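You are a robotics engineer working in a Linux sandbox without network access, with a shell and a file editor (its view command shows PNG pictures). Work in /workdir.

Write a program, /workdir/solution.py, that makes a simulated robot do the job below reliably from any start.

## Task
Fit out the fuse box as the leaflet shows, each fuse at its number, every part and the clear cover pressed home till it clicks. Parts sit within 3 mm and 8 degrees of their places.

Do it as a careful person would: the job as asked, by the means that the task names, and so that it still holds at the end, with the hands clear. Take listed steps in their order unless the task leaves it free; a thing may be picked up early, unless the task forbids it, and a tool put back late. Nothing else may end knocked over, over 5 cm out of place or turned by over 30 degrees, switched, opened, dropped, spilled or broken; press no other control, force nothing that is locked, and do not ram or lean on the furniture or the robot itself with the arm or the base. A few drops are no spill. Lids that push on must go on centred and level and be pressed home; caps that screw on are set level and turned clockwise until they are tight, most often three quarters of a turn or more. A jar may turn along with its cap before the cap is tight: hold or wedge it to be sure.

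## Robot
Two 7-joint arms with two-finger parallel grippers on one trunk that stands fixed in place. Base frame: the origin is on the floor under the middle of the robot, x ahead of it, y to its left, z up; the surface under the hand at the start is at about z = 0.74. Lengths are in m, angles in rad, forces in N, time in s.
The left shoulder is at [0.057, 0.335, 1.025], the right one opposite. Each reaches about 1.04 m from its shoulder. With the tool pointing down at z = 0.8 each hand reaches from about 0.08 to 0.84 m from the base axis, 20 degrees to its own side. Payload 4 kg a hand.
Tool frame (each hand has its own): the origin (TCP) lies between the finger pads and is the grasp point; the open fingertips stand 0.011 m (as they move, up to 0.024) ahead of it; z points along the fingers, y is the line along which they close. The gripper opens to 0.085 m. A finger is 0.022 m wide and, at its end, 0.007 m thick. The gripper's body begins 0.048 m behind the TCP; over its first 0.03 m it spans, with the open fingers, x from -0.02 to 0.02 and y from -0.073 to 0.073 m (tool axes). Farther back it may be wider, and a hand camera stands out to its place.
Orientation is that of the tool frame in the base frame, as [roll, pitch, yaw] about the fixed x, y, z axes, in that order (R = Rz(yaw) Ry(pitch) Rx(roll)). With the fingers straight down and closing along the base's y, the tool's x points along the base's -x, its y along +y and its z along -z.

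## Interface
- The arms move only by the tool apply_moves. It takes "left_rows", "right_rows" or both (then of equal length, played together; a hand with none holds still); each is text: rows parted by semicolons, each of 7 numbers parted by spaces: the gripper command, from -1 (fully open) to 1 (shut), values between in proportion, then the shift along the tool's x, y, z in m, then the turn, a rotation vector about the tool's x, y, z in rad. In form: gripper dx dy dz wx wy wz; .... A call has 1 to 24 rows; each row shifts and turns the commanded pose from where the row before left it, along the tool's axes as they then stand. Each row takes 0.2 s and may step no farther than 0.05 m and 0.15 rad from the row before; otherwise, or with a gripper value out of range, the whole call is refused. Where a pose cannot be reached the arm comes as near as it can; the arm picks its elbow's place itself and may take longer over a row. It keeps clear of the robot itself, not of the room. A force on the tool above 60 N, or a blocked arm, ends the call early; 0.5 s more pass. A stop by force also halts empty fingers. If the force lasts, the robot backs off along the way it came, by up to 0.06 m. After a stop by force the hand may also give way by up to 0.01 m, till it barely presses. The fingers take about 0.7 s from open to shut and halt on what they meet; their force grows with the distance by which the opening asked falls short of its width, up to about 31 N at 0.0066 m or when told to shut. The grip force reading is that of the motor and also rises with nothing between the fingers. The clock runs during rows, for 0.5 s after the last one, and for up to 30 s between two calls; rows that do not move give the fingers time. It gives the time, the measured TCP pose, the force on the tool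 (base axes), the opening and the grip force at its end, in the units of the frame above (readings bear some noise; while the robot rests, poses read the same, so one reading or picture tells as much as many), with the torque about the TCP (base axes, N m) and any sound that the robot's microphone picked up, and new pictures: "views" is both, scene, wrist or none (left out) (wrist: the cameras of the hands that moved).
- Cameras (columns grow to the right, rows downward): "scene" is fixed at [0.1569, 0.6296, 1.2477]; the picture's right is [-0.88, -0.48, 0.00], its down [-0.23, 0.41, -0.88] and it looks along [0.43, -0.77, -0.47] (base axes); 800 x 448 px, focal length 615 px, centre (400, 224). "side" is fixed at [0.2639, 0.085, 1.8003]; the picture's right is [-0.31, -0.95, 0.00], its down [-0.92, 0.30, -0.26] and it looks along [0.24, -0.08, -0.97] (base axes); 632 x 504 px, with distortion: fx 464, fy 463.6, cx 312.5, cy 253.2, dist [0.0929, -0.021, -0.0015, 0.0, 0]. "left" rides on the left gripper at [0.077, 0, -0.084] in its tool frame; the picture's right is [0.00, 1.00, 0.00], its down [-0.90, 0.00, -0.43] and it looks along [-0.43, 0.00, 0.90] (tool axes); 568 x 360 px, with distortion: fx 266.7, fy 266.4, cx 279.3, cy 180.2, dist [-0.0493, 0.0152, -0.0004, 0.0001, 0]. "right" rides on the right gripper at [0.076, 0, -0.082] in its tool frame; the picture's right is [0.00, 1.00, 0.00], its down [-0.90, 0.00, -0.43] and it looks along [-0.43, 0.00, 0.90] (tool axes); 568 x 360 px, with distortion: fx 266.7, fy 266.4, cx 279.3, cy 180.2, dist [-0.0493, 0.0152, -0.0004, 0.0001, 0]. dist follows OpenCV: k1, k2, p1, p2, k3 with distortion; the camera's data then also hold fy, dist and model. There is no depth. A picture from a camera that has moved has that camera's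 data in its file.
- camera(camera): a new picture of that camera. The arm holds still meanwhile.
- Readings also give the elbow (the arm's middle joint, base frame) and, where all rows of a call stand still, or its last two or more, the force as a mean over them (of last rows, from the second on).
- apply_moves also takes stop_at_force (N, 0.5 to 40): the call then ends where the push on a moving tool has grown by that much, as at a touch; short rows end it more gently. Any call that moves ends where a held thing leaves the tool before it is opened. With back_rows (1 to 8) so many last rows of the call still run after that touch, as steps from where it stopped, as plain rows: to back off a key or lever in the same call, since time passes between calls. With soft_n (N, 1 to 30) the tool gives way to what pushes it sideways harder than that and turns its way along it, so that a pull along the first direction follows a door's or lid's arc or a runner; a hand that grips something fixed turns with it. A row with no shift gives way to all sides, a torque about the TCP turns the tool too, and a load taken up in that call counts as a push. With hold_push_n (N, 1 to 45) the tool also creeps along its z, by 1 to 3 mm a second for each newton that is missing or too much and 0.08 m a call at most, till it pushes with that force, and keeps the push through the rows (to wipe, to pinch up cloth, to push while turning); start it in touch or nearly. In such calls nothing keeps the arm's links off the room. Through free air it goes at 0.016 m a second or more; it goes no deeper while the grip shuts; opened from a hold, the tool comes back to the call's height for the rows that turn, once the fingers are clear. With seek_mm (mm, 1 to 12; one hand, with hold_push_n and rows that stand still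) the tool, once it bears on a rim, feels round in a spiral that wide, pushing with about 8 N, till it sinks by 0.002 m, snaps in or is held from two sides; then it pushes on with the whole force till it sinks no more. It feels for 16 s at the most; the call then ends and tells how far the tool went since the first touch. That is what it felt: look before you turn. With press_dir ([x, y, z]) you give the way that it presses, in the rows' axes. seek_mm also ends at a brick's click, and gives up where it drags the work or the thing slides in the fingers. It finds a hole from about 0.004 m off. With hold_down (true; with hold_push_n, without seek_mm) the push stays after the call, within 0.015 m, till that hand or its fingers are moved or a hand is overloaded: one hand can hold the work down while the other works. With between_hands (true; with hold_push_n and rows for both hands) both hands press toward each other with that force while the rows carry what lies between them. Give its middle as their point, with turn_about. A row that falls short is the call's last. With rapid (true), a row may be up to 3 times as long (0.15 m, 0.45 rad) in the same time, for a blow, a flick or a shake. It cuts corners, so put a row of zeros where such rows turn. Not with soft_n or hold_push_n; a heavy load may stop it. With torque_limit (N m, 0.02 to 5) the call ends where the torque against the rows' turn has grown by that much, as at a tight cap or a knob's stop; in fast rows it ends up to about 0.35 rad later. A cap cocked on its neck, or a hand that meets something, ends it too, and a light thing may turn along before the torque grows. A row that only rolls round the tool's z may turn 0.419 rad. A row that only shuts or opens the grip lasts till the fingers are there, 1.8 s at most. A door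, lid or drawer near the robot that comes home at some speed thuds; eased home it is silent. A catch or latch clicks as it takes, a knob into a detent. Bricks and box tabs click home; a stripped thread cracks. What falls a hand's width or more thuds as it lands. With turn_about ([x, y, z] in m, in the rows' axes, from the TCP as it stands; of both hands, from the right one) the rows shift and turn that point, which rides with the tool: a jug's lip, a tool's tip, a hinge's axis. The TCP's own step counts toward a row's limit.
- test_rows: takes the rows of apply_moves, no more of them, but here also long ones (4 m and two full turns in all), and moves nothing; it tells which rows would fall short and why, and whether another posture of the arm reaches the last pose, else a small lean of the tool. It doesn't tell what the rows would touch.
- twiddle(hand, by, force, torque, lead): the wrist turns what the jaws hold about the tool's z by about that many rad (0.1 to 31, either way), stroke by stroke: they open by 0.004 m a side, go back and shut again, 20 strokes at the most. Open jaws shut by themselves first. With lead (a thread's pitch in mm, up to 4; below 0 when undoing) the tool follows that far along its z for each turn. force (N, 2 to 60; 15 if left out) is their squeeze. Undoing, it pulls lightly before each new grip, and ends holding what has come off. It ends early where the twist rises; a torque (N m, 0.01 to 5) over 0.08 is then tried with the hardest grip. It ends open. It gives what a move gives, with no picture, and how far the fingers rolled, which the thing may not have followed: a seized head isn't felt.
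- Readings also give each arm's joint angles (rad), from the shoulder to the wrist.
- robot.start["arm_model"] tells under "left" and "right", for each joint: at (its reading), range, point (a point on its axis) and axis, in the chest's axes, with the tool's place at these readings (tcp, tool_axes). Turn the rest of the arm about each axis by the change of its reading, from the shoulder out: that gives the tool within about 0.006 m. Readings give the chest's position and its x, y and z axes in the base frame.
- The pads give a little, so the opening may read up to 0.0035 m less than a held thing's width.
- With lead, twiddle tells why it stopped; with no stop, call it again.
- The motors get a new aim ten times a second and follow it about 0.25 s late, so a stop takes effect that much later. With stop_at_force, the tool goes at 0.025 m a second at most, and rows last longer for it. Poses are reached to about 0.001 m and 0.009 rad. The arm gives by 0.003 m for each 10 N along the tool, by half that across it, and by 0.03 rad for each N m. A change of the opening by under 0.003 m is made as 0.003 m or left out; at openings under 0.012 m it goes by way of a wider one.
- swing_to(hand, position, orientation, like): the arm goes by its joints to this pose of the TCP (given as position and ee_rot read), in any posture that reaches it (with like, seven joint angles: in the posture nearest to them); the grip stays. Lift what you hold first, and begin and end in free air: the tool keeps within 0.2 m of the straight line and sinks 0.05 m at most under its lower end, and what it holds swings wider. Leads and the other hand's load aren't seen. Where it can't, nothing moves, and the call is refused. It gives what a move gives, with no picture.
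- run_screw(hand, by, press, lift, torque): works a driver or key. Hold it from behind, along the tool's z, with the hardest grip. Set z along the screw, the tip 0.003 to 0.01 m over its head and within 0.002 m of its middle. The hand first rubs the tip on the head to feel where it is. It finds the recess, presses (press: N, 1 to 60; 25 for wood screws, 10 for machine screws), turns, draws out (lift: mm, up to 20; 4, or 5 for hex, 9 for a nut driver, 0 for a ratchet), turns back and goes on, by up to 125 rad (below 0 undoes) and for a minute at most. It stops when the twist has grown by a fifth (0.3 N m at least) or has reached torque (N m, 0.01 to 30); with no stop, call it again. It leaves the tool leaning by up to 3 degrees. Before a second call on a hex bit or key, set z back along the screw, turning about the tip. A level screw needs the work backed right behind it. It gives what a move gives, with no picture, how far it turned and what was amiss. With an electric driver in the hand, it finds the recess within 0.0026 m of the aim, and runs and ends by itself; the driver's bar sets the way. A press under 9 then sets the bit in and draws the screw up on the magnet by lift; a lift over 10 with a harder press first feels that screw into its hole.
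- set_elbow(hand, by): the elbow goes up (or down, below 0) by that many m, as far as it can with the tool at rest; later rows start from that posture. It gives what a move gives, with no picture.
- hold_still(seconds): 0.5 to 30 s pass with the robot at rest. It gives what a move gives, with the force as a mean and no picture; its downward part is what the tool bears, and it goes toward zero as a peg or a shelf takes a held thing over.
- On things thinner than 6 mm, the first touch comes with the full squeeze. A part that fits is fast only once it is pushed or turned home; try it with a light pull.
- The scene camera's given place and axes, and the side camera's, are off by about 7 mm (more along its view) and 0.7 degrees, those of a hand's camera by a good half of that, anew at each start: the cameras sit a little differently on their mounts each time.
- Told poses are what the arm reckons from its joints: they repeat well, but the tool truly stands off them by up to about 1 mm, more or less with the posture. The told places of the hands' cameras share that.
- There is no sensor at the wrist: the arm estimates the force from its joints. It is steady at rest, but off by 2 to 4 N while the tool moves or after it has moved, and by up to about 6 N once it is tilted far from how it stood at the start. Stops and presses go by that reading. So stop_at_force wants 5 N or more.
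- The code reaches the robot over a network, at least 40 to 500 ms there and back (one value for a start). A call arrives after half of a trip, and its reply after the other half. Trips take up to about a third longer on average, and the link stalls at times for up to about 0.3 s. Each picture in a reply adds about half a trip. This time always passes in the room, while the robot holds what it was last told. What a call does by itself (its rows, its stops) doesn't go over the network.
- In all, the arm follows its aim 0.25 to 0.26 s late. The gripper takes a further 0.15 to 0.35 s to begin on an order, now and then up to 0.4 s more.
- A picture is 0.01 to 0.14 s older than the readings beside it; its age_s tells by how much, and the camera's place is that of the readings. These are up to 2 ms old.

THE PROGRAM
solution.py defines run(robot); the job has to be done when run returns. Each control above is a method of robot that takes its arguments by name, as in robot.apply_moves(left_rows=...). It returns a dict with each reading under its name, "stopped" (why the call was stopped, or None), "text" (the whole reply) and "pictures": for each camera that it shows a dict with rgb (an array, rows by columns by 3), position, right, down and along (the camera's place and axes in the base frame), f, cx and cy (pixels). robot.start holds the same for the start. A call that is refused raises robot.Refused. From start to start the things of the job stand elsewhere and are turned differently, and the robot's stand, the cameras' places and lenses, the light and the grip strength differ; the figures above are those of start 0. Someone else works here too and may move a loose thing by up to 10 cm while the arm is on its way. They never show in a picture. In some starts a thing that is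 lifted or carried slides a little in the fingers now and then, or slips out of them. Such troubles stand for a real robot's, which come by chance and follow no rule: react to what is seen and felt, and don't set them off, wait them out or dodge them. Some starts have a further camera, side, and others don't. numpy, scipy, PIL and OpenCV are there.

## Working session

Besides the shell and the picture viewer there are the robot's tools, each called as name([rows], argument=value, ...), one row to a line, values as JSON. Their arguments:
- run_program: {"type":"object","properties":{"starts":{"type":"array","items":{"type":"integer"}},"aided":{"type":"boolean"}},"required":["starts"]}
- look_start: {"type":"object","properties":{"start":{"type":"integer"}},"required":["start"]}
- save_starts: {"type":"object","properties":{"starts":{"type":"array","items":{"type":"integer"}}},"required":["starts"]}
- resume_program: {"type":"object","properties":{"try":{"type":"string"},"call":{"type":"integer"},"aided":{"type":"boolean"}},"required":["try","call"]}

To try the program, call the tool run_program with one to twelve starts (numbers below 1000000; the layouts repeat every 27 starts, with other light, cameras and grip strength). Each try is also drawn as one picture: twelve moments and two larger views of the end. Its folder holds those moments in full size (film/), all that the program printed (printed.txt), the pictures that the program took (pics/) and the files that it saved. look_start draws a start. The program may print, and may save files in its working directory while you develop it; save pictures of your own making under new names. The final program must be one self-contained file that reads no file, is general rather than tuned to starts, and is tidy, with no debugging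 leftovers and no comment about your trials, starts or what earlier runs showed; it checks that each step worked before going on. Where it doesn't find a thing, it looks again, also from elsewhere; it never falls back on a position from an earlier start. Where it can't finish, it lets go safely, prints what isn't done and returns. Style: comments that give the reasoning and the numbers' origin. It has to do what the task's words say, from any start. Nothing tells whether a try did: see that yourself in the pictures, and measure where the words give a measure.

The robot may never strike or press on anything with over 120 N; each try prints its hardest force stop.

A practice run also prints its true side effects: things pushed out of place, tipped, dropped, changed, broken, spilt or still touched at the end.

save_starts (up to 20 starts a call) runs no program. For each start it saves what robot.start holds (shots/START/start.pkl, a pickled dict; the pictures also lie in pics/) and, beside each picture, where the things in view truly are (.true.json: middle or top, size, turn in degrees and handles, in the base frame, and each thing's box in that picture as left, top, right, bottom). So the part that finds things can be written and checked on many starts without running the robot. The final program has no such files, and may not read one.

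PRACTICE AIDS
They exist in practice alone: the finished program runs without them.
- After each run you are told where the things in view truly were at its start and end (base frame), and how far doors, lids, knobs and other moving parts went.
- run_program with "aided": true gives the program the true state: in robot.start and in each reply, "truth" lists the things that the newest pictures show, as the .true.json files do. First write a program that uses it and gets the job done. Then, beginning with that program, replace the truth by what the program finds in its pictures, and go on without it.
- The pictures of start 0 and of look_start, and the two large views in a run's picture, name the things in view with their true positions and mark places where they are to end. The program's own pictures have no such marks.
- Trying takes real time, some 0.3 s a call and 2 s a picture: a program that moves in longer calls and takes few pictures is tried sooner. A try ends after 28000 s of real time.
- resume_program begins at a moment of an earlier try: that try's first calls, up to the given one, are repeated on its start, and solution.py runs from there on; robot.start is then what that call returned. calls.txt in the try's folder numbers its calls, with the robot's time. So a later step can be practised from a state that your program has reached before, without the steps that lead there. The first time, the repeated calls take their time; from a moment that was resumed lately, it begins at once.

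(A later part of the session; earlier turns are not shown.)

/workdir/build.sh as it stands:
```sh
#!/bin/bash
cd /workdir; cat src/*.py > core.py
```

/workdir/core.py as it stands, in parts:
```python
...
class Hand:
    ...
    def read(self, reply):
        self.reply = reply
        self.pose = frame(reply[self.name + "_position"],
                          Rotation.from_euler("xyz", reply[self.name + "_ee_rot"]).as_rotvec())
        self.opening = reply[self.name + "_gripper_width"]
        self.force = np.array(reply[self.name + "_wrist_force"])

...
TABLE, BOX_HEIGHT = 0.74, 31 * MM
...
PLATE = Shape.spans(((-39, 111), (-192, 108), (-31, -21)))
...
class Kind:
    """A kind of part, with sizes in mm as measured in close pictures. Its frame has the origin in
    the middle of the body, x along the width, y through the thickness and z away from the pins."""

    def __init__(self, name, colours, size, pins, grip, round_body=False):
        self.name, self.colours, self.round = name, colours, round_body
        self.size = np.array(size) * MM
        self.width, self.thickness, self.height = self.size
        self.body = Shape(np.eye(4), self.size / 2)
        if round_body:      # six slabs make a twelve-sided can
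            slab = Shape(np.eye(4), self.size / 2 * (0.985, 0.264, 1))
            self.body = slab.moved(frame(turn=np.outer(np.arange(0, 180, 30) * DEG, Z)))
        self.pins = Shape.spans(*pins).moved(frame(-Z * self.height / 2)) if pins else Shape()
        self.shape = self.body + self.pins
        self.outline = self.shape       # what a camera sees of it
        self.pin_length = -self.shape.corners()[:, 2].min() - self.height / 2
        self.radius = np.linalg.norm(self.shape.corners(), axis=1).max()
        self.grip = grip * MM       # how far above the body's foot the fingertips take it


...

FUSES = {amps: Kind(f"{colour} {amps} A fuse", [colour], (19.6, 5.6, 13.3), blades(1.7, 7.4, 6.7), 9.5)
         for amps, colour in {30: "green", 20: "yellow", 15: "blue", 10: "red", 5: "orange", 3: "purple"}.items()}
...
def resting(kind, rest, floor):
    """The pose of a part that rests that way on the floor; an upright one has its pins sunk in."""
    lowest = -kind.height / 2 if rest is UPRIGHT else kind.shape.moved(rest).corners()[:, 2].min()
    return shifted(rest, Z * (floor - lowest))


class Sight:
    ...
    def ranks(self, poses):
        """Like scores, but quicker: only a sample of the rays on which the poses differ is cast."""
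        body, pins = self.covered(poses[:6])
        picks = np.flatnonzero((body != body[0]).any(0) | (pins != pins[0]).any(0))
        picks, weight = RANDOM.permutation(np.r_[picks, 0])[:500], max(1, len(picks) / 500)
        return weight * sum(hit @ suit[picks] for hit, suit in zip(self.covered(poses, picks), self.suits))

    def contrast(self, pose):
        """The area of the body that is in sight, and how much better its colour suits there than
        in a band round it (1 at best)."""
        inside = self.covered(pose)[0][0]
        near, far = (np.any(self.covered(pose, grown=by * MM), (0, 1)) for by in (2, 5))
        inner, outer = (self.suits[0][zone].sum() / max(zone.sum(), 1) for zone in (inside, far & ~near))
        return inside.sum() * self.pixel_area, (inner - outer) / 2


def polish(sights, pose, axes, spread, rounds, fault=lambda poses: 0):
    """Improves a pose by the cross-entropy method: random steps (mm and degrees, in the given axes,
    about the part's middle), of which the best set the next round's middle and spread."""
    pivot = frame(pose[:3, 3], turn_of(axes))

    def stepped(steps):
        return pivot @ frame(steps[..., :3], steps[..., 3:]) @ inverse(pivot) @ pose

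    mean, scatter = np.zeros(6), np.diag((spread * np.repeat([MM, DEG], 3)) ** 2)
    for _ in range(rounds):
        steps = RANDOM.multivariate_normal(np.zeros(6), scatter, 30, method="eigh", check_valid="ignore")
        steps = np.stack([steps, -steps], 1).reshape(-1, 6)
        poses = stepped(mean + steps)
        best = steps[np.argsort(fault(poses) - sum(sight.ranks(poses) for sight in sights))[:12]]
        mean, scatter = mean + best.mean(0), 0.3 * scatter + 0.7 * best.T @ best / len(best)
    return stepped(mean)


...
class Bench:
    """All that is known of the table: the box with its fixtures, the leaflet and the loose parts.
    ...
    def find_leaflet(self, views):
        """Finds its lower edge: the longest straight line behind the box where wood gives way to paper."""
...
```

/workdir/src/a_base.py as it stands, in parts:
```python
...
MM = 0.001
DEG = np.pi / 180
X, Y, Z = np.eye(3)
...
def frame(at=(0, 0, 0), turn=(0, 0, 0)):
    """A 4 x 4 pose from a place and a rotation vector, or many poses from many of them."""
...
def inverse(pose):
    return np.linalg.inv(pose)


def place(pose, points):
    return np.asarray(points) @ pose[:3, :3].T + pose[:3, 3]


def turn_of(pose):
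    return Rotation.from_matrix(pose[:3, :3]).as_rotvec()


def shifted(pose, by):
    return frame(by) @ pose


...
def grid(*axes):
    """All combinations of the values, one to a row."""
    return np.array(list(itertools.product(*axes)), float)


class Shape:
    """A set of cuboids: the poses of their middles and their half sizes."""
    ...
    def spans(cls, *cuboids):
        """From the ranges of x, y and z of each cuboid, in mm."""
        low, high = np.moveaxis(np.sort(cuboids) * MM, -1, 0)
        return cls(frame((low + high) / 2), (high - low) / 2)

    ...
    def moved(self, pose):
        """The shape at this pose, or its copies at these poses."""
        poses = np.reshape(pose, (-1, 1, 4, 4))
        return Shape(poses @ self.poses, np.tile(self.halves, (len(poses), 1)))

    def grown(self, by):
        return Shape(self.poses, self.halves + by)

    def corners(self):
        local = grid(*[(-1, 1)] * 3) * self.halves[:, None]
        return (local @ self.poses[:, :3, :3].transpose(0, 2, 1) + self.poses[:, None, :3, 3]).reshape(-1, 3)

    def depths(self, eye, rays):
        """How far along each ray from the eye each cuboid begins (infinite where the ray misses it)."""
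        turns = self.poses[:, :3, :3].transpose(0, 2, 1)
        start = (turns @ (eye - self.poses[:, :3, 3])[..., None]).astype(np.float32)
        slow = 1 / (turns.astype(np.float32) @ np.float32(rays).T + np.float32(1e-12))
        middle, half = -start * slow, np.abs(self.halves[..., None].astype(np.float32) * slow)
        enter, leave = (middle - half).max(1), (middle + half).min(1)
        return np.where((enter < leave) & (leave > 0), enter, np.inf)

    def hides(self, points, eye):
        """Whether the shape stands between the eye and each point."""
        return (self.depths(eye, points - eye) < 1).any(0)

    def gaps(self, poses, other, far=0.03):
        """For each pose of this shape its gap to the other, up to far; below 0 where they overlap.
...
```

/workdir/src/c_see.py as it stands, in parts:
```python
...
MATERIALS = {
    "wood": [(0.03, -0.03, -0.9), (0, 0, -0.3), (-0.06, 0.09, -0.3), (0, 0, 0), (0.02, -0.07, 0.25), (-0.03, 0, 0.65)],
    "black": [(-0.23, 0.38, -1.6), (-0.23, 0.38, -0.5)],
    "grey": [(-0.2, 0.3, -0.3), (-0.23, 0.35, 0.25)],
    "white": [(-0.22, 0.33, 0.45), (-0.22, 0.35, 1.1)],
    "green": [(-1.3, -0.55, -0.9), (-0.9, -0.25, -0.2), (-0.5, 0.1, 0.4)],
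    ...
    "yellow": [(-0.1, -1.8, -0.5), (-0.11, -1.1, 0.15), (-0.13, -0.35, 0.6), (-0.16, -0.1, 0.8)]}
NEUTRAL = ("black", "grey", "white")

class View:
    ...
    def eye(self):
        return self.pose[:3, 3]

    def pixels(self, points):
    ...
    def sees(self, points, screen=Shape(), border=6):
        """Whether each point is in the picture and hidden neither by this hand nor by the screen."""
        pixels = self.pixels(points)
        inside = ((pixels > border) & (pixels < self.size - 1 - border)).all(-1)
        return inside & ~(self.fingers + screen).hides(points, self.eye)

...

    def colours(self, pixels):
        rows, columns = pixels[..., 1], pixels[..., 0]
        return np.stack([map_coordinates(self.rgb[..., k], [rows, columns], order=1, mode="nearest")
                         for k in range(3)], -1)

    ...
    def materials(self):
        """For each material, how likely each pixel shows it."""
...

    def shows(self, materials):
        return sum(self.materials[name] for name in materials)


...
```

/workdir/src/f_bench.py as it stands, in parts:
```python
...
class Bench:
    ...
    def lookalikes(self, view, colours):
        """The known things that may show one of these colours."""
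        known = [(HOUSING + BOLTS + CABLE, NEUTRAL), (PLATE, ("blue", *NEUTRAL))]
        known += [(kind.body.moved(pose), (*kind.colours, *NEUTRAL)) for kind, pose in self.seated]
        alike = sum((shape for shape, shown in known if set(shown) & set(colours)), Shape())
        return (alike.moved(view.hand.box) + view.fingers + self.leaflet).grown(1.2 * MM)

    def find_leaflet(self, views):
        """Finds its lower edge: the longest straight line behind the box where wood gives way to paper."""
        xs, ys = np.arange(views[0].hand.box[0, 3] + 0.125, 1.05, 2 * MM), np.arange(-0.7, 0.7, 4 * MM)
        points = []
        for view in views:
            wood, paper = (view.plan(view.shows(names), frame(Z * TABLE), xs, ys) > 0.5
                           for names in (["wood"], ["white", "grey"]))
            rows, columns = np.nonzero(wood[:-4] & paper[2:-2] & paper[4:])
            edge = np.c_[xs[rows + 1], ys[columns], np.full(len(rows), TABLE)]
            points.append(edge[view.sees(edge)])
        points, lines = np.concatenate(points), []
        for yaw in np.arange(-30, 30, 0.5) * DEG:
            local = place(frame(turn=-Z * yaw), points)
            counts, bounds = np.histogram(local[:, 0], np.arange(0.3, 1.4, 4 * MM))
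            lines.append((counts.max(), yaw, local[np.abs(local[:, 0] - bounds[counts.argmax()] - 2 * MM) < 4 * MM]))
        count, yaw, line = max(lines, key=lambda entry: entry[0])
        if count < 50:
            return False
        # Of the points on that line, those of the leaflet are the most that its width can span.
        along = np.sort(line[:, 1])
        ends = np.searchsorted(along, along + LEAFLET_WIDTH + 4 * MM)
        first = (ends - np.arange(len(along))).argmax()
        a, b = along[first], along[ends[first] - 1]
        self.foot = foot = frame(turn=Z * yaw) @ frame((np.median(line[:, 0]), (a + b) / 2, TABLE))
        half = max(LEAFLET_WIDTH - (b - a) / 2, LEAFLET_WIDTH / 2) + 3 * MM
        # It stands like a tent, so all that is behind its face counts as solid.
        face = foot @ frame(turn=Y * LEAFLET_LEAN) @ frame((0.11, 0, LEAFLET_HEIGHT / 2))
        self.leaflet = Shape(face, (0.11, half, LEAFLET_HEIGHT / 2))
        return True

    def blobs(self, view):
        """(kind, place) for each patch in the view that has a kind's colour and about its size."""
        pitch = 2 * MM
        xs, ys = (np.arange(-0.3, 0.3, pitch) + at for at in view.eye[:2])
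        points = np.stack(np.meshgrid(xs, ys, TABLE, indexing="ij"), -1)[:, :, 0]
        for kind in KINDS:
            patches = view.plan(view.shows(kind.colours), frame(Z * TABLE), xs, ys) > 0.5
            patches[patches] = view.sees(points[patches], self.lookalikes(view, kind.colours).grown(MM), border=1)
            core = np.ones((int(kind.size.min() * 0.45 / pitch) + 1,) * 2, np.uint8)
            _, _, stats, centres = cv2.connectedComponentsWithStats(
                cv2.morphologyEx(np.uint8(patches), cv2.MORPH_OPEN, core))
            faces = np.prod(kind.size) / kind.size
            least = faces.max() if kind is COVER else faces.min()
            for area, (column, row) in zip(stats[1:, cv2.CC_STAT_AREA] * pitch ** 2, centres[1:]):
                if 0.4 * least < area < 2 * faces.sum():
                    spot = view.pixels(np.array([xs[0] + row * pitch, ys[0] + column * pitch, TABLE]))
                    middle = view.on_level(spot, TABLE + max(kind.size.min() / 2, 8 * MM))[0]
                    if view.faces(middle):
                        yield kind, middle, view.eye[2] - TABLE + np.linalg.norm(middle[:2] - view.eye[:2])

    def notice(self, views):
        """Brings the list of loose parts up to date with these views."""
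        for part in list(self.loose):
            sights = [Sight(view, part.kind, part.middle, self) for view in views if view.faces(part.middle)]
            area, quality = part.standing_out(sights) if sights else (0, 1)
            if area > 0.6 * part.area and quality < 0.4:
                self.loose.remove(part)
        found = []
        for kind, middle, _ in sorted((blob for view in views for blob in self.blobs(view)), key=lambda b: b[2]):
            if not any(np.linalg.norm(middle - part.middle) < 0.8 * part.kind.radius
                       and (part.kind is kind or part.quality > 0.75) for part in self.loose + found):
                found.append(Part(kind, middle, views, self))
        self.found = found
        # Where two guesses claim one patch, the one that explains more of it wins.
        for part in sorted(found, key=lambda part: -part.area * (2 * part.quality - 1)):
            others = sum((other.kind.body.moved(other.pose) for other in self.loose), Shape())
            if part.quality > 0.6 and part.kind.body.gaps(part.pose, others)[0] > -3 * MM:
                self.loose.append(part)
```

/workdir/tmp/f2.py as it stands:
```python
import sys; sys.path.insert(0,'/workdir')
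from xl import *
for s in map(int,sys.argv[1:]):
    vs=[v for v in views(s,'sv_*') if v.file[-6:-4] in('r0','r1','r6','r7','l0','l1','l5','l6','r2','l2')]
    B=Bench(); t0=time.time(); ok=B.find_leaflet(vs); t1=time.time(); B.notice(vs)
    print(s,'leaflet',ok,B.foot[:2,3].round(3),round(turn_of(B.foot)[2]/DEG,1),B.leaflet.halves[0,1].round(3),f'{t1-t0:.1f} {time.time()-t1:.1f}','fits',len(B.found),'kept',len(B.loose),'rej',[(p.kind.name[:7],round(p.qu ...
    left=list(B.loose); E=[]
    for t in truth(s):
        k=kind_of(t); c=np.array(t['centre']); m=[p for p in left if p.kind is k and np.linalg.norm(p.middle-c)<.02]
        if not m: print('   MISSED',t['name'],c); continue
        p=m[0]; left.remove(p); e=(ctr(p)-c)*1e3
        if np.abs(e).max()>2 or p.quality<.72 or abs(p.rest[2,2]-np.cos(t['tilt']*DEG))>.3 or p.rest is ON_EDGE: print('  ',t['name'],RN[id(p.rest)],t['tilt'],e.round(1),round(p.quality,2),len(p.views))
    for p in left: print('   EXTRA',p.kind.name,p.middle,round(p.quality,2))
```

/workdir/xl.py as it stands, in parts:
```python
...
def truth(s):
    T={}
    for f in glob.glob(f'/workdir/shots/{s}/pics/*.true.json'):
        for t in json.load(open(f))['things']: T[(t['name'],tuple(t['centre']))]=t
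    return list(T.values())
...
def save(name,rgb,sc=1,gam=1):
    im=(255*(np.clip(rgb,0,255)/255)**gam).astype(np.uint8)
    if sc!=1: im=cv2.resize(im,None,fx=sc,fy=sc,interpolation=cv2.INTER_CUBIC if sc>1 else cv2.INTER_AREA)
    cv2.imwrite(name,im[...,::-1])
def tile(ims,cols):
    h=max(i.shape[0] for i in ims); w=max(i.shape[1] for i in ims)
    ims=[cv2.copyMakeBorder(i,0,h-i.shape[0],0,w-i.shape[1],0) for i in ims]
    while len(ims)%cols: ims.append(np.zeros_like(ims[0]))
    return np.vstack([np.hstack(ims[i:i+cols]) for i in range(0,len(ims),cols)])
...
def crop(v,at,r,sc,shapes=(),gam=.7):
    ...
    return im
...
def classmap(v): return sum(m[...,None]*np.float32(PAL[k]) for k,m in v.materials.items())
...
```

View /workdir/tmp/a.png

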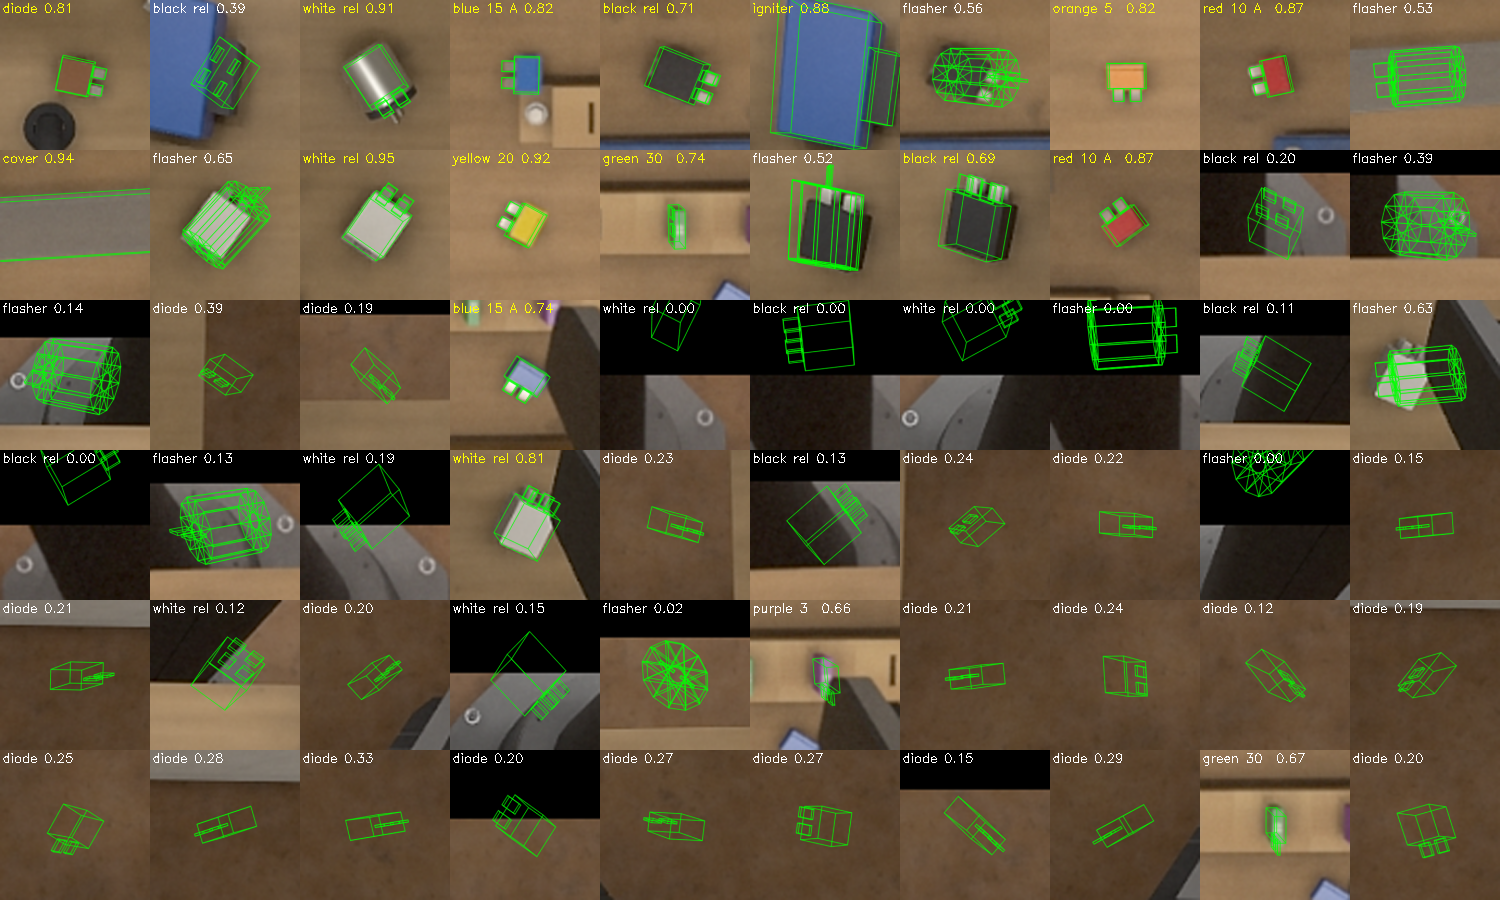

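```bash
cd /workdir && python3 - <<'E'
s=open('src/a_base.py').read()
s=s.replace("return Shape(poses @ self.poses, np.tile(self.halves, (len(poses), 1)))","return type(self)(poses @ self.poses, np.tile(self.halves, (len(poses), 1)))")
s=s.replace("return Shape(self.poses, self.halves + by)","return type(self)(self.poses, self.halves + by)")
a=s.index("    def depths(self"); b=s.index("    def hides(")
s=s[:a]+'''    def near(self, point, reach):
        """Those cuboids that come within about that reach of the point."""
        local = ((point - self.poses[:, None, :3, 3]) @ self.poses[:, :3, :3])[:, 0]
        keep = (np.abs(local) < self.halves + reach).all(1)
        return Shape(self.poses[keep], self.halves[keep])

    def depths(self, eye, rays):
        """How far along each ray from the eye each cuboid begins (infinite where the ray misses it)."""
        turns = self.poses[:, :3, :3].transpose(0, 2, 1)
        start = np.float32(turns @ (eye - self.poses[:, :3, 3])[..., None])
        ways = (np.float32(turns).reshape(-1, 3) @ np.float32(rays).T).reshape(-1, 3, len(rays)) + np.float32(1e-12)
        enter, leave = self.crossings(start, ways, np.float32(self.halves[..., None]))
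        return np.where((enter < leave) & (leave > 0), enter, np.inf)

    @staticmethod
    def crossings(start, ways, halves):
        middle, half = -start / ways, np.abs(halves / ways)
        return (middle - half).max(1), (middle + half).min(1)

'''+s[b:]
s+='''

class Can(Shape):
    """Cylinders round the z axes of the cuboids. Only rays tell them from cuboids."""

    @staticmethod
    def crossings(start, ways, halves):
        enter, leave = Shape.crossings(start[:, 2:], ways[:, 2:], halves[:, 2:])
        speed = (ways[:, :2] ** 2).sum(1)
        middle = -(start[:, :2] * ways[:, :2]).sum(1) / speed
        half = np.sqrt(np.maximum(middle ** 2 - ((start[:, :2] ** 2).sum(1) - halves[:, 0] ** 2) / speed, 0))
        return np.maximum(enter, middle - half), np.minimum(leave, middle + half)
'''
open('src/a_base.py','w').write(s)

s=open('src/c_see.py').read()
s=s.replace('''    def shows(self, materials):
        return sum(self.materials[name] for name in materials)
''','''    def shows(self, colours):
        """How well each pixel suits these materials, each of which has a weight up to 1."""
        return sum(self.materials[name] * weight for name, weight in colours.items())
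''').replace('''NEUTRAL = ("black", "grey", "white")''','''NEUTRAL = dict(black=1, grey=1, white=1)''')
open('src/c_see.py','w').write(s)
E
cat > src/e_parts.py <<'E'


# ---------------------------------------------------------------- the parts

class Kind:
    """A kind of part, with sizes in mm as measured in close pictures. Its frame has the origin in
    the middle of the body, x along the width, y through the thickness and z away from the pins."""

    def __init__(self, name, colours, size, pins, grip):
        self.name, self.colours = name, colours
        self.size = np.array(size) * MM
        self.width, self.thickness, self.height = self.size
        self.body = Shape(np.eye(4), self.size / 2)
        pins = Shape.spans(*pins).moved(frame(-Z * self.height / 2)) if pins else Shape()
        self.shape = self.body + pins
        self.looks = [(self.body, colours), (pins, NEUTRAL)]        # what a camera sees of it
        self.pin_length = -self.shape.corners()[:, 2].min() - self.height / 2
        self.radius = np.linalg.norm(self.shape.corners(), axis=1).max()
        self.grip = grip * MM       # how far above the body's foot the fingertips take it


def blades(inner, outer, length, rows=(0,)):
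    return [((side * inner, side * outer), (y - 0.6, y + 0.6), (-length, 0)) for side in (-1, 1) for y in rows]


FUSES = {amps: Kind(f"{colour} {amps} A fuse", {colour: 1}, (19.6, 5.6, 13.3), blades(1.7, 7.4, 6.7), 9.5)
         for amps, colour in {30: "green", 20: "yellow", 15: "blue", 10: "red", 5: "orange", 3: "purple"}.items()}
BLACK_RELAY, WHITE_RELAY = (Kind(f"{name} relay", {name: 1, "grey": grey}, (22, 15, 25.3),
                                 blades(2.1, 8, 7.7, (-4, 4)), 18) for name, grey in (("black", 0.45), ("white", 0.8)))
IGNITER = Kind("igniter", {"blue": 1}, (53.3, 24, 35.5), [((-14.5, 14.5), (-6, 6), (-11.5, 0))], 20)
DIODE = Kind("diode", {"brown": 1}, (18, 10.6, 17), blades(1.7, 7.2, 7), 12)
FLASHER = Kind("flasher", dict(white=1, grey=1, black=0.7), (28, 28, 33), blades(1.7, 9.1, 9), 20)
FLASHER.looks[:1] = [(Can.spans(((-14, 14), (-14, 14), (-11.5, 16.5))), FLASHER.colours),       # a can on a dark base
                     (Can.spans(((-14.5, 14.5), (-14.5, 14.5), (-16.5, -11.5))), dict(black=1, grey=0.4))]
COVER = Kind("cover", dict(grey=1, white=1, blue=0.5), (31, 135, 27), [], 15)      # the blue plate shows through it
COVER.looks = [(Shape.spans(((-15.5, 15.5), (-67.5, 67.5), (12, 13.5))), COVER.colours)]        # its walls hardly show
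KINDS = [*FUSES.values(), BLACK_RELAY, WHITE_RELAY, FLASHER, IGNITER, DIODE, COVER]

# The ways to rest on a level top; where the pins point sideways, they point along y.
FLAT, UPRIGHT, HEAD_DOWN = frame(turn=X * np.pi / 2), np.eye(4), frame(turn=X * np.pi)
ON_EDGE = FLAT @ frame(turn=Z * np.pi / 2)
HALF_TURN = frame(turn=Z * np.pi)       # every part looks and fits the same after this
RANDOM = np.random.default_rng(0)


def resting(kind, rest, floor):
    """The pose of a part that rests that way on the floor; an upright one has its pins sunk in."""
    lowest = -kind.height / 2 if rest is UPRIGHT else kind.shape.moved(rest).corners()[:, 2].min()
    return shifted(rest, Z * (floor - lowest))


class Sight:
    """The pixels of one view round a place, as rays, and how well each suits each piece of a part."""

    def __init__(self, view, kind, middle, bench):
        pitch, reach = place(inverse(view.pose), middle)[2] / view.focal[0], 1.25 * kind.radius + 6 * MM
        stride = int(reach / pitch / 60) + 1
        columns, rows = (np.arange(max(at - reach / pitch, 0), min(at + reach / pitch, size), stride).astype(int)
                         for at, size in zip(view.pixels(middle), view.size))
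        patch = np.ix_(rows, columns)
        self.eye, self.kind, self.rays = view.eye, kind, view.rays(grid(rows, columns)[:, ::-1])
        self.pixel_area = (stride * pitch) ** 2

        def depth(shape):
            return (shape.near(middle, 2 * reach) + view.fingers).depths(self.eye, self.rays).min(0)

        self.screen, self.suits = depth(bench.fixtures(view.hand)), []
        for _, colours in kind.looks:
            suit = 2 * cv2.GaussianBlur(view.shows(colours), (0, 0), 0.8)[patch].ravel() - 1
            # A colour that the fingers or a fixture could have given says nothing for the part.
            alike = np.isfinite(depth(bench.lookalikes(view, colours)))
            self.suits.append(np.where(alike, np.minimum(suit, 0), suit))

    def covered(self, poses, picks=slice(None), grown=0.0):
        """For each piece of the part and each pose, the rays that meet this piece first."""
        rays = self.rays[picks]
        depths = np.array([shape.grown(grown).moved(poses).depths(self.eye, rays)
                           .reshape(-1, len(shape.poses), len(rays)).min(1) for shape, _ in self.kind.looks])
        return (depths == depths.min(0)) & (depths < self.screen[picks])

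    def scores(self, poses, picks=slice(None)):
        """The area that suits the part at each pose, less the area that doesn't."""
        return self.pixel_area * sum(hit @ suit[picks] for hit, suit in zip(self.covered(poses, picks), self.suits))

    def ranks(self, poses):
        """Like scores, but quicker: only a sample of the rays on which the poses differ is cast."""
        hits = self.covered(poses[:6])
        picks = np.flatnonzero((hits != hits[:, :1]).any((0, 1)))
        return max(1, len(picks) / 400) * self.scores(poses, RANDOM.permutation(np.r_[picks, 0])[:400])

    def contrast(self, pose):
        """The area of the body that is in sight, and how much better its colour suits there than
        in a band round it (1 at best)."""
        inside = self.covered(pose)[0, 0]
        near, far = (self.covered(pose, grown=by * MM).any((0, 1)) for by in (2, 5))
        inner, outer = (self.suits[0][zone].sum() / max(zone.sum(), 1) for zone in (inside, far & ~near))
        return inside.sum() * self.pixel_area, (inner - outer) / 2


def polish(sights, pose, axes, spread, rounds, fault=lambda poses: 0):
    """Improves a pose by the cross-entropy method: random steps (mm and degrees, in the given axes,
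    about the part's middle), of which the best set the next round's middle and spread."""
    pivot = frame(pose[:3, 3], turn_of(axes))

    def stepped(steps):
        return pivot @ frame(steps[..., :3], steps[..., 3:]) @ inverse(pivot) @ pose

    mean, scatter = np.zeros(6), np.diag((spread * np.repeat([MM, DEG], 3)) ** 2)
    for _ in range(rounds):
        steps = RANDOM.multivariate_normal(np.zeros(6), scatter, 24, method="eigh", check_valid="ignore")
        steps = np.stack([steps, -steps], 1).reshape(-1, 6)
        poses = stepped(mean + steps)
        best = steps[np.argsort(fault(poses) - sum(sight.ranks(poses) for sight in sights))[:10]]
        mean, scatter = mean + best.mean(0), 0.3 * scatter + 0.7 * best.T @ best / len(best)
    return stepped(mean)


class Part:
    """A loose part near a place, with the pose that suits the three best views of it."""

    def __init__(self, kind, middle, views, bench):
        self.kind = kind
        self.views = sorted((view for view in views if view.faces(middle)), key=lambda view: view.rating(middle))[:3]
        sights = [Sight(view, kind, middle, bench) for view in self.views]
        fixtures = bench.fixtures(self.views[0].hand).near(middle, 3 * kind.radius)

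        def scores(poses):
            return sum(sight.scores(poses) for sight in sights)

        def merit(fit):
            # Nearly all parts lie flat, so another way of resting has to suit a twentieth better.
            return scores(fit[0])[0] * (1 if fit[2] is FLAT else 0.95)

        floor = 1 - fixtures.depths(np.r_[middle[:2], 1], -Z[None]).min()
        floors = {floor, self.views[0].hand.box[2, 3] - BOX_HEIGHT} if floor > TABLE + 5 * MM else {floor}
        rests = [UPRIGHT] if kind is COVER else [FLAT, UPRIGHT, HEAD_DOWN] + [ON_EDGE] * (kind is not FLASHER)
        headings = frame(np.r_[middle[:2], 0], np.outer(np.arange(0, 180, 15) * DEG, Z))
        roll, shift, fits = 30 * (kind is FLASHER), 2 + 0.08 * kind.radius / MM, []
        for rest, floor in itertools.product(rests, floors):
            pose = resting(kind, rest, floor)
            first = headings[sum(sight.ranks(headings @ pose) for sight in sights).argmax()]
            # The body's outline hardly tells which end has the pins, so all four ways get a chance.
            for quarter in range(4 if abs(rest[2, 2]) < 0.5 else 1):
                axes = first @ frame(turn=Z * quarter * np.pi / 2)
                spread = [shift, shift, 0, 0, roll * (rest is FLAT), 8]
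                fits.append((polish(sights, axes @ pose, axes, spread, 4), rest is FLAT, rest))
        fits = [(polish(sights, pose, level_axes(pose), [0.8, 0.8, 0, 0, roll * flat / 2, 2], 8), flat, rest)
                for pose, flat, rest in sorted(fits, key=merit)[-2:]]
        self.pose, _, self.rest = max(fits, key=merit)
        self.score = scores(self.pose)[0] / len(sights)
        self.area, self.quality = self.standing_out(sights)

    def standing_out(self, sights):
        areas, contrasts = np.transpose([sight.contrast(self.pose) for sight in sights])
        return areas.max(), areas @ contrasts / max(areas.sum(), 1e-9)

    @property
    def middle(self):
        return self.pose[:3, 3]

    def shape(self):
        return self.kind.shape.moved(self.pose)


def level_axes(pose):
    """Level axes whose y points the way of the part's pins."""
    return frame(turn=Z * np.arctan2(pose[0, 2], -pose[1, 2]))
E
python3 - <<'E'
s=open('/workdir/src/c_see.py').read()
s=s.replace('''    def colours(self, pixels):''','''    def rating(self, point):
        """Less is better: the point's distance, and more for each of its neighbours that is out of sight."""
        return np.linalg.norm(self.eye - point) + (~self.sees(point + grid(*[(-0.015, 0.015)] * 2, [0]))).sum() * 0.1

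    def colours(self, pixels):''')
open('/workdir/src/c_see.py','w').write(s)
s=open('/workdir/src/f_bench.py').read()
s=s.replace('''for names in (["wood"], ["white", "grey"]))''','''for names in (dict(wood=1), dict(white=1, grey=1)))''')
s=s.replace("(*kind.colours, *NEUTRAL)","kind.colours | NEUTRAL").replace('''(PLATE, ("blue", *NEUTRAL))''','''(PLATE, NEUTRAL | {"blue": 1})''')
a=s.index("    def blobs(")
s=s[:a]+'''    def blobs(self, view):
        """(kind, place) for each patch in the view that has a kind's colour, about its size and wood round it."""
        pitch, table = 2 * MM, frame(Z * TABLE)
        xs, ys = (np.arange(-0.3, 0.3, pitch) + at for at in view.eye[:2])
        points = np.stack(np.meshgrid(xs, ys, TABLE, indexing="ij"), -1)[:, :, 0]
        spots = np.float32(view.pixels(points))
        inside = ((spots > 1) & (spots < view.size - 2)).all(-1)

        def patches_of(colours):
            patches = inside & (cv2.remap(view.shows(colours), spots, None, cv2.INTER_LINEAR) > 0.5)
            patches[patches] = ~self.lookalikes(view, colours).grown(MM).hides(points[patches], view.eye)
            return np.uint8(patches)

        wood = patches_of(dict(wood=1))
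        foreign = patches_of({name: 1 for name in MATERIALS if name != "wood"})
        for kind in KINDS:
            core = np.ones((int(kind.size.min() * 0.45 / pitch) + 1,) * 2)
            _, labels, stats, centres = cv2.connectedComponentsWithStats(
                cv2.morphologyEx(patches_of(kind.colours), cv2.MORPH_OPEN, core))
            faces = np.prod(kind.size) / kind.size
            areas = stats[:, cv2.CC_STAT_AREA] * pitch ** 2
            least = faces.max() if kind is COVER else faces.min()
            for label in np.flatnonzero((0.4 * least < areas) & (areas < 2 * faces.sum())):
                near, far = (cv2.dilate(np.uint8(labels == label), np.ones((size, size))) for size in (7, 19))
                column, row = centres[label]
                ray = np.array([[xs[0] + row * pitch, ys[0] + column * pitch, TABLE]]) - view.eye
                raised = self.fixtures(view.hand).moved(frame(Z * max(kind.size.min() / 2, 5 * MM)))
                middle = view.eye + ray[0] * raised.depths(view.eye, ray).min()
                if foreign[far > near].sum() < 0.35 * wood[far > near].sum() and view.faces(middle):
                    yield kind, middle, view.rating(middle)

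    def notice(self, views):
        """Brings the list of loose parts up to date with these views."""
        for part in list(self.loose):
            sights = [Sight(view, part.kind, part.middle, self) for view in views if view.faces(part.middle)]
            area, quality = part.standing_out(sights) if sights else (0, 1)
            if area > 0.6 * part.area and quality < 0.4:
                self.loose.remove(part)
        found = []
        for kind, middle, _ in sorted((blob for view in views for blob in self.blobs(view)), key=lambda b: b[2]):
            known = self.loose + [part for part in found if part.kind is kind and part.quality > 0.55]
            if not any(part.shape().near(middle, 4 * MM).poses.size for part in known):
                found.append(Part(kind, middle, views, self))
        self.found = found
        # Where two guesses claim one patch, the one that explains more of it wins.
        for part in sorted(found, key=lambda part: -part.score):
            others = sum((other.kind.body.moved(other.pose) for other in self.loose), Shape())
            if part.quality > 0.55 and part.kind.body.gaps(part.pose, others)[0] > -3 * MM:
                self.loose.append(part)
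'''
s=s.replace("pitch, table = 2 * MM, frame(Z * TABLE)","pitch = 2 * MM")
open('/workdir/src/f_bench.py','w').write(s)
s=open('/workdir/tmp/f2.py').read().replace("round(p.quality,2)) for p in B.found if p not in B.loose and p.quality>.5]","round(float(p.quality),2)) for p in B.found if p not in B.loose and p.quality>.7]").replace("np.abs(e).max()>2 or p.quality<.72","np.abs(e).max()>2.5 or p.quality<.68")
open('/workdir/tmp/f2.py','w').write(s)
E
./build.sh; export OMP_NUM_THREADS=1 OPENBLAS_NUM_THREADS=1; (python3 tmp/f2.py 1 2 6 9 11 > tmp/o1 2>&1 & python3 tmp/f2.py 7 14 15 20 23 26 > tmp/o2 2>&1; wait); cat tmp/o1 tmp/o2
```

```text
Traceback (most recent call last):
  File "/workdir/tmp/f2.py", line 5, in <module>
    B=Bench(); t0=time.time(); ok=B.find_leaflet(vs); t1=time.time(); B.notice(vs)
                                  ~~~~~~~~~~~~~~^^^^
  File "/workdir/core.py", line 812, in find_leaflet
    points.append(edge[view.sees(edge)])
                       ~~~~~~~~~^^^^^^
  File "/workdir/core.py", line 368, in sees
    return inside & ~(self.fingers + screen).hides(points, self.eye)
                     ~~~~~~~~~~~~~~~~~~~~~~~~~~~~~^^^^^^^^^^^^^^^^^^
  File "/workdir/core.py", line 114, in hides
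    return (self.depths(eye, points - eye) < 1).any(0)
            ~~~~~~~~~~~^^^^^^^^^^^^^^^^^^^
  File "/workdir/core.py", line 103, in depths
    ways = (np.float32(turns).reshape(-1, 3) @ np.float32(rays).T).reshape(-1, 3, len(rays)) + np.float32(1e-12)
           ~~~~~~~~~~~~~~~~~~~~~~~~~~~~~~~~~~~~~~~~~~~~~~~~~~~~~~~~~~~~~~~^^^^^^^^^^^^^^^^^^
ValueError: cannot reshape array of size 0 into shape (3,0)
Traceback (most recent call last):
  File "/workdir/tmp/f2.py", line 5, in <module>
    B=Bench(); t0=time.time(); ok=B.find_leaflet(vs); t1=time.time(); B.notice(vs)
                                  ~~~~~~~~~~~~~~^^^^
  File "/workdir/core.py", line 812, in find_leaflet
    points.append(edge[view.sees(edge)])
                       ~~~~~~~~~^^^^^^
  File "/workdir/core.py", line 368, in sees
    return inside & ~(self.fingers + screen).hides(points, self.eye)
                     ~~~~~~~~~~~~~~~~~~~~~~~~~~~~~^^^^^^^^^^^^^^^^^^
  File "/workdir/core.py", line 114, in hides
    return (self.depths(eye, points - eye) < 1).any(0)
            ~~~~~~~~~~~^^^^^^^^^^^^^^^^^^^
  File "/workdir/core.py", line 103, in depths
    ways = (np.float32(turns).reshape(-1, 3) @ np.float32(rays).T).reshape(-1, 3, len(rays)) + np.float32(1e-12)
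           ~~~~~~~~~~~~~~~~~~~~~~~~~~~~~~~~~~~~~~~~~~~~~~~~~~~~~~~~~~~~~~~^^^^^^^^^^^^^^^^^^
ValueError: cannot reshape array of size 0 into shape (3,0)
```

```bash
cd /workdir && sed -i 's/np.float32(rays).T).reshape(-1, 3, len(rays)) + np.float32(1e-12)/np.float32(rays).T).reshape(len(turns), 3, len(rays))/; s/self.crossings(start, ways, np.float32(self.halves\[..., None\]))/self.crossings(start, ways + np.float32(1e-12), np.float32(self.halves[..., None]))/' src/a_base.py; ./build.sh; cat > tmp/two.sh <<'E'
export OMP_NUM_THREADS=1 OPENBLAS_NUM_THREADS=1; cd /workdir
(python3 $1 1 2 6 9 11 > tmp/o1 2>&1 & python3 $1 7 14 15 20 23 26 > tmp/o2 2>&1; wait); cat tmp/o1 tmp/o2 | cut -c1-220
E
bash tmp/two.sh tmp/f2.py
```

```text
1 leaflet True [ 0.78 -0.07] 0.0 0.215 2.1 13.9 fits 45 kept 17 rej [('flasher', 0.84)]
   round flasher flat 91 [ 3.8 -2.2 -0.2] 0.63 3
   EXTRA red 10 A fuse [0.82 0.56 0.75] 0.71
2 leaflet True [0.82 0.02] -2.5 0.215 2.1 17.9 fits 57 kept 16 rej [('flasher', 0.77), ('flasher', 0.74)]
   green thirty amp fuse up 0 [ 0.7 -2.5 -0.2] 0.73 2
   blue fifteen amp fuse flat 88 [ 0.4 -1.  -2.8] 0.83 2
   MISSED round flasher [ 0.72 -0.53  0.75]
   clear fuse cover up 0 [ 0.5 -3.   0. ] 0.95 2
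   EXTRA white relay [ 0.72 -0.53  0.75] 0.8
6 leaflet True [ 0.78 -0.05] 0.0 0.215 2.1 15.3 fits 45 kept 16 rej [('flasher', 0.75)]
   round flasher flat 91 [-0.9  0.9  0.1] 0.67 2
9 leaflet True [ 0.76 -0.03] 1.0 0.215 1.7 16.1 fits 34 kept 16 rej [('flasher', 0.82), ('flasher', 0.73)]
   black relay flat 109 [-2.2 -1.6 -5.2] 0.56 3
   MISSED round flasher [ 0.76 -0.42  0.75]
   EXTRA white relay [ 0.76 -0.41  0.75] 0.6
11 leaflet True [0.78 0.04] 0.5 0.215 2.1 15.0 fits 43 kept 16 rej [('flasher', 0.73)]
   round flasher flat 99 [ 1.4 -0.4 -3.3] 0.63 3
7 leaflet True [0.76 0.13] 0.5 0.215 2.2 15.7 fits 42 kept 15 rej [('flasher', 0.72), ('green 3', 0.71)]
   green thirty amp fuse edge 88 [0.7 0.2 6.4] 0.72 3
   blue fifteen amp fuse flat 88 [ 3.7 -2.  -0.7] 0.75 2
   red ten amp fuse up 88 [ 6.3 -0.6 -0.2] 0.76 3
   orange five amp fuse flat 88 [ 4.1 -0.8 -0.6] 0.92 1
   yellow twenty amp fuse up 88 [ 2.1  1.3 -0.2] 0.86 2
   red ten amp fuse flat 88 [ 5.5 -2.3 -0.7] 0.8 2
   purple three amp fuse up 0 [-6.7 -0.6 -0.1] 0.68 2
   blue fifteen amp fuse edge 88 [ 0.4 -2.6  6.4] 0.61 3
   MISSED white relay [ 0.47 -0.36  0.75]
   black relay edge 90 [ 2.  -1.7  3.4] 0.68 3
   round flasher flat 91 [ 0.6  0.1 -1. ] 0.67 3
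   blue igniter flat 101 [ 2.4 -3.1 -4.6] 0.86 3
   clear fuse cover up 0 [-4.   0.3  0.1] 0.93 2
14 leaflet True [ 0.81 -0.07] -0.5 0.217 2.3 21.3 fits 52 kept 15 rej [('flasher', 0.74), ('flasher', 0.71)]
   red ten amp fuse flat 108 [-0.6 -0.1 -0.6] 0.81 3
   red ten amp fuse up 0 [ 0.6 -0.   0.4] 0.67 3
   black relay down 90 [1.8 3.2 4.3] 0.67 3
   MISSED round flasher [0.52 0.02 0.75]
   MISSED blue igniter [ 0.5  -0.36  0.75]
   EXTRA white relay [0.52 0.01 0.75] 0.72
15 leaflet True [0.81 0.04] 2.0 0.215 2.1 20.5 fits 59 kept 17 rej [('flasher', 0.76), ('flasher', 0.76)]
   purple three amp fuse up 88 [-4.3 -6.8  0.8] 0.84 3
   MISSED round flasher [0.51 0.04 0.75]
   brown diode up 90 [ 3.9 -1.3 -4.1] 0.82 3
   EXTRA white relay [0.51 0.04 0.75] 0.74
   EXTRA red 10 A fuse [0.93 0.56 0.75] 0.84
20 leaflet True [ 0.83 -0.01] 0.0 0.215 2.2 18.7 fits 53 kept 16 rej []
   round flasher flat 100 [-0.9  0.4  0.5] 0.57 3
   blue igniter flat 90 [ 0.5 12.1 -0.1] 0.92 3
23 leaflet True [ 0.78 -0.06] 0.0 0.215 2.2 19.0 fits 41 kept 16 rej [('flasher', 0.71), ('yellow ', 0.74), ('yellow ', 0.72)]
   yellow twenty amp fuse edge 0 [ 3.1  7.2 -9.3] 0.69 3
   red ten amp fuse flat 88 [ 1.1 -2.7 -0.4] 0.85 3
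   round flasher flat 91 [1.5 1.  0. ] 0.67 3
   brown diode up 130 [ 2.5  1.8 -7.1] 0.8 3
   clear fuse cover up 0 [ 1.2 -0.9  0.4] 0.67 3
26 leaflet True [0.73 0.02] -1.0 0.215 2.1 11.1 fits 34 kept 16 rej []
   white relay flat 90 [-0.4  0.5 -4.2] 0.78 3
   round flasher flat 91 [-5.5  4.3  0.6] 0.65 2
```

```bash
cd /workdir && cat > tmp/f3.py <<'E'
import sys; sys.path.insert(0,'/workdir')
from xl import *
s=int(sys.argv[1])
vs=[v for v in views(s,'sv_*') if v.file[-6:-4] in('r0','r1','r6','r7','l0','l1','l5','l6','r2','l2')]
B=Bench(); B.find_leaflet(vs); B.notice(vs)
ims=[]
for p in B.found[:60]:
    v=p.views[0]; im=cv2.resize(crop(v,p.middle,36,4,[p.shape()]),(130,130),interpolation=cv2.INTER_AREA)
    cv2.putText(im,f'{p.kind.name[:7]} {p.quality:.2f} {p.score*1e6:.0f}',(2,12),0,.38,(255,255,0) if p in B.loose else (255,255,255)); ims.append(im)
a=tile(ims,12); ims=[]
for s in (2,9,14,15,20,26):
    for v in views(s,'p12_*')[:1]:
        c=np.array(truth(s)[12]['centre']); ims.append(crop(v,c,43,1.5)); v.rgb=classmap(v); ims.append(crop(v,c,43,1.5,gam=1))
save('tmp/a.png',np.vstack([a,cv2.resize(tile(ims,12),(1560,130))]))
E
python3 tmp/f3.py 14
```

```text
(no output)
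```

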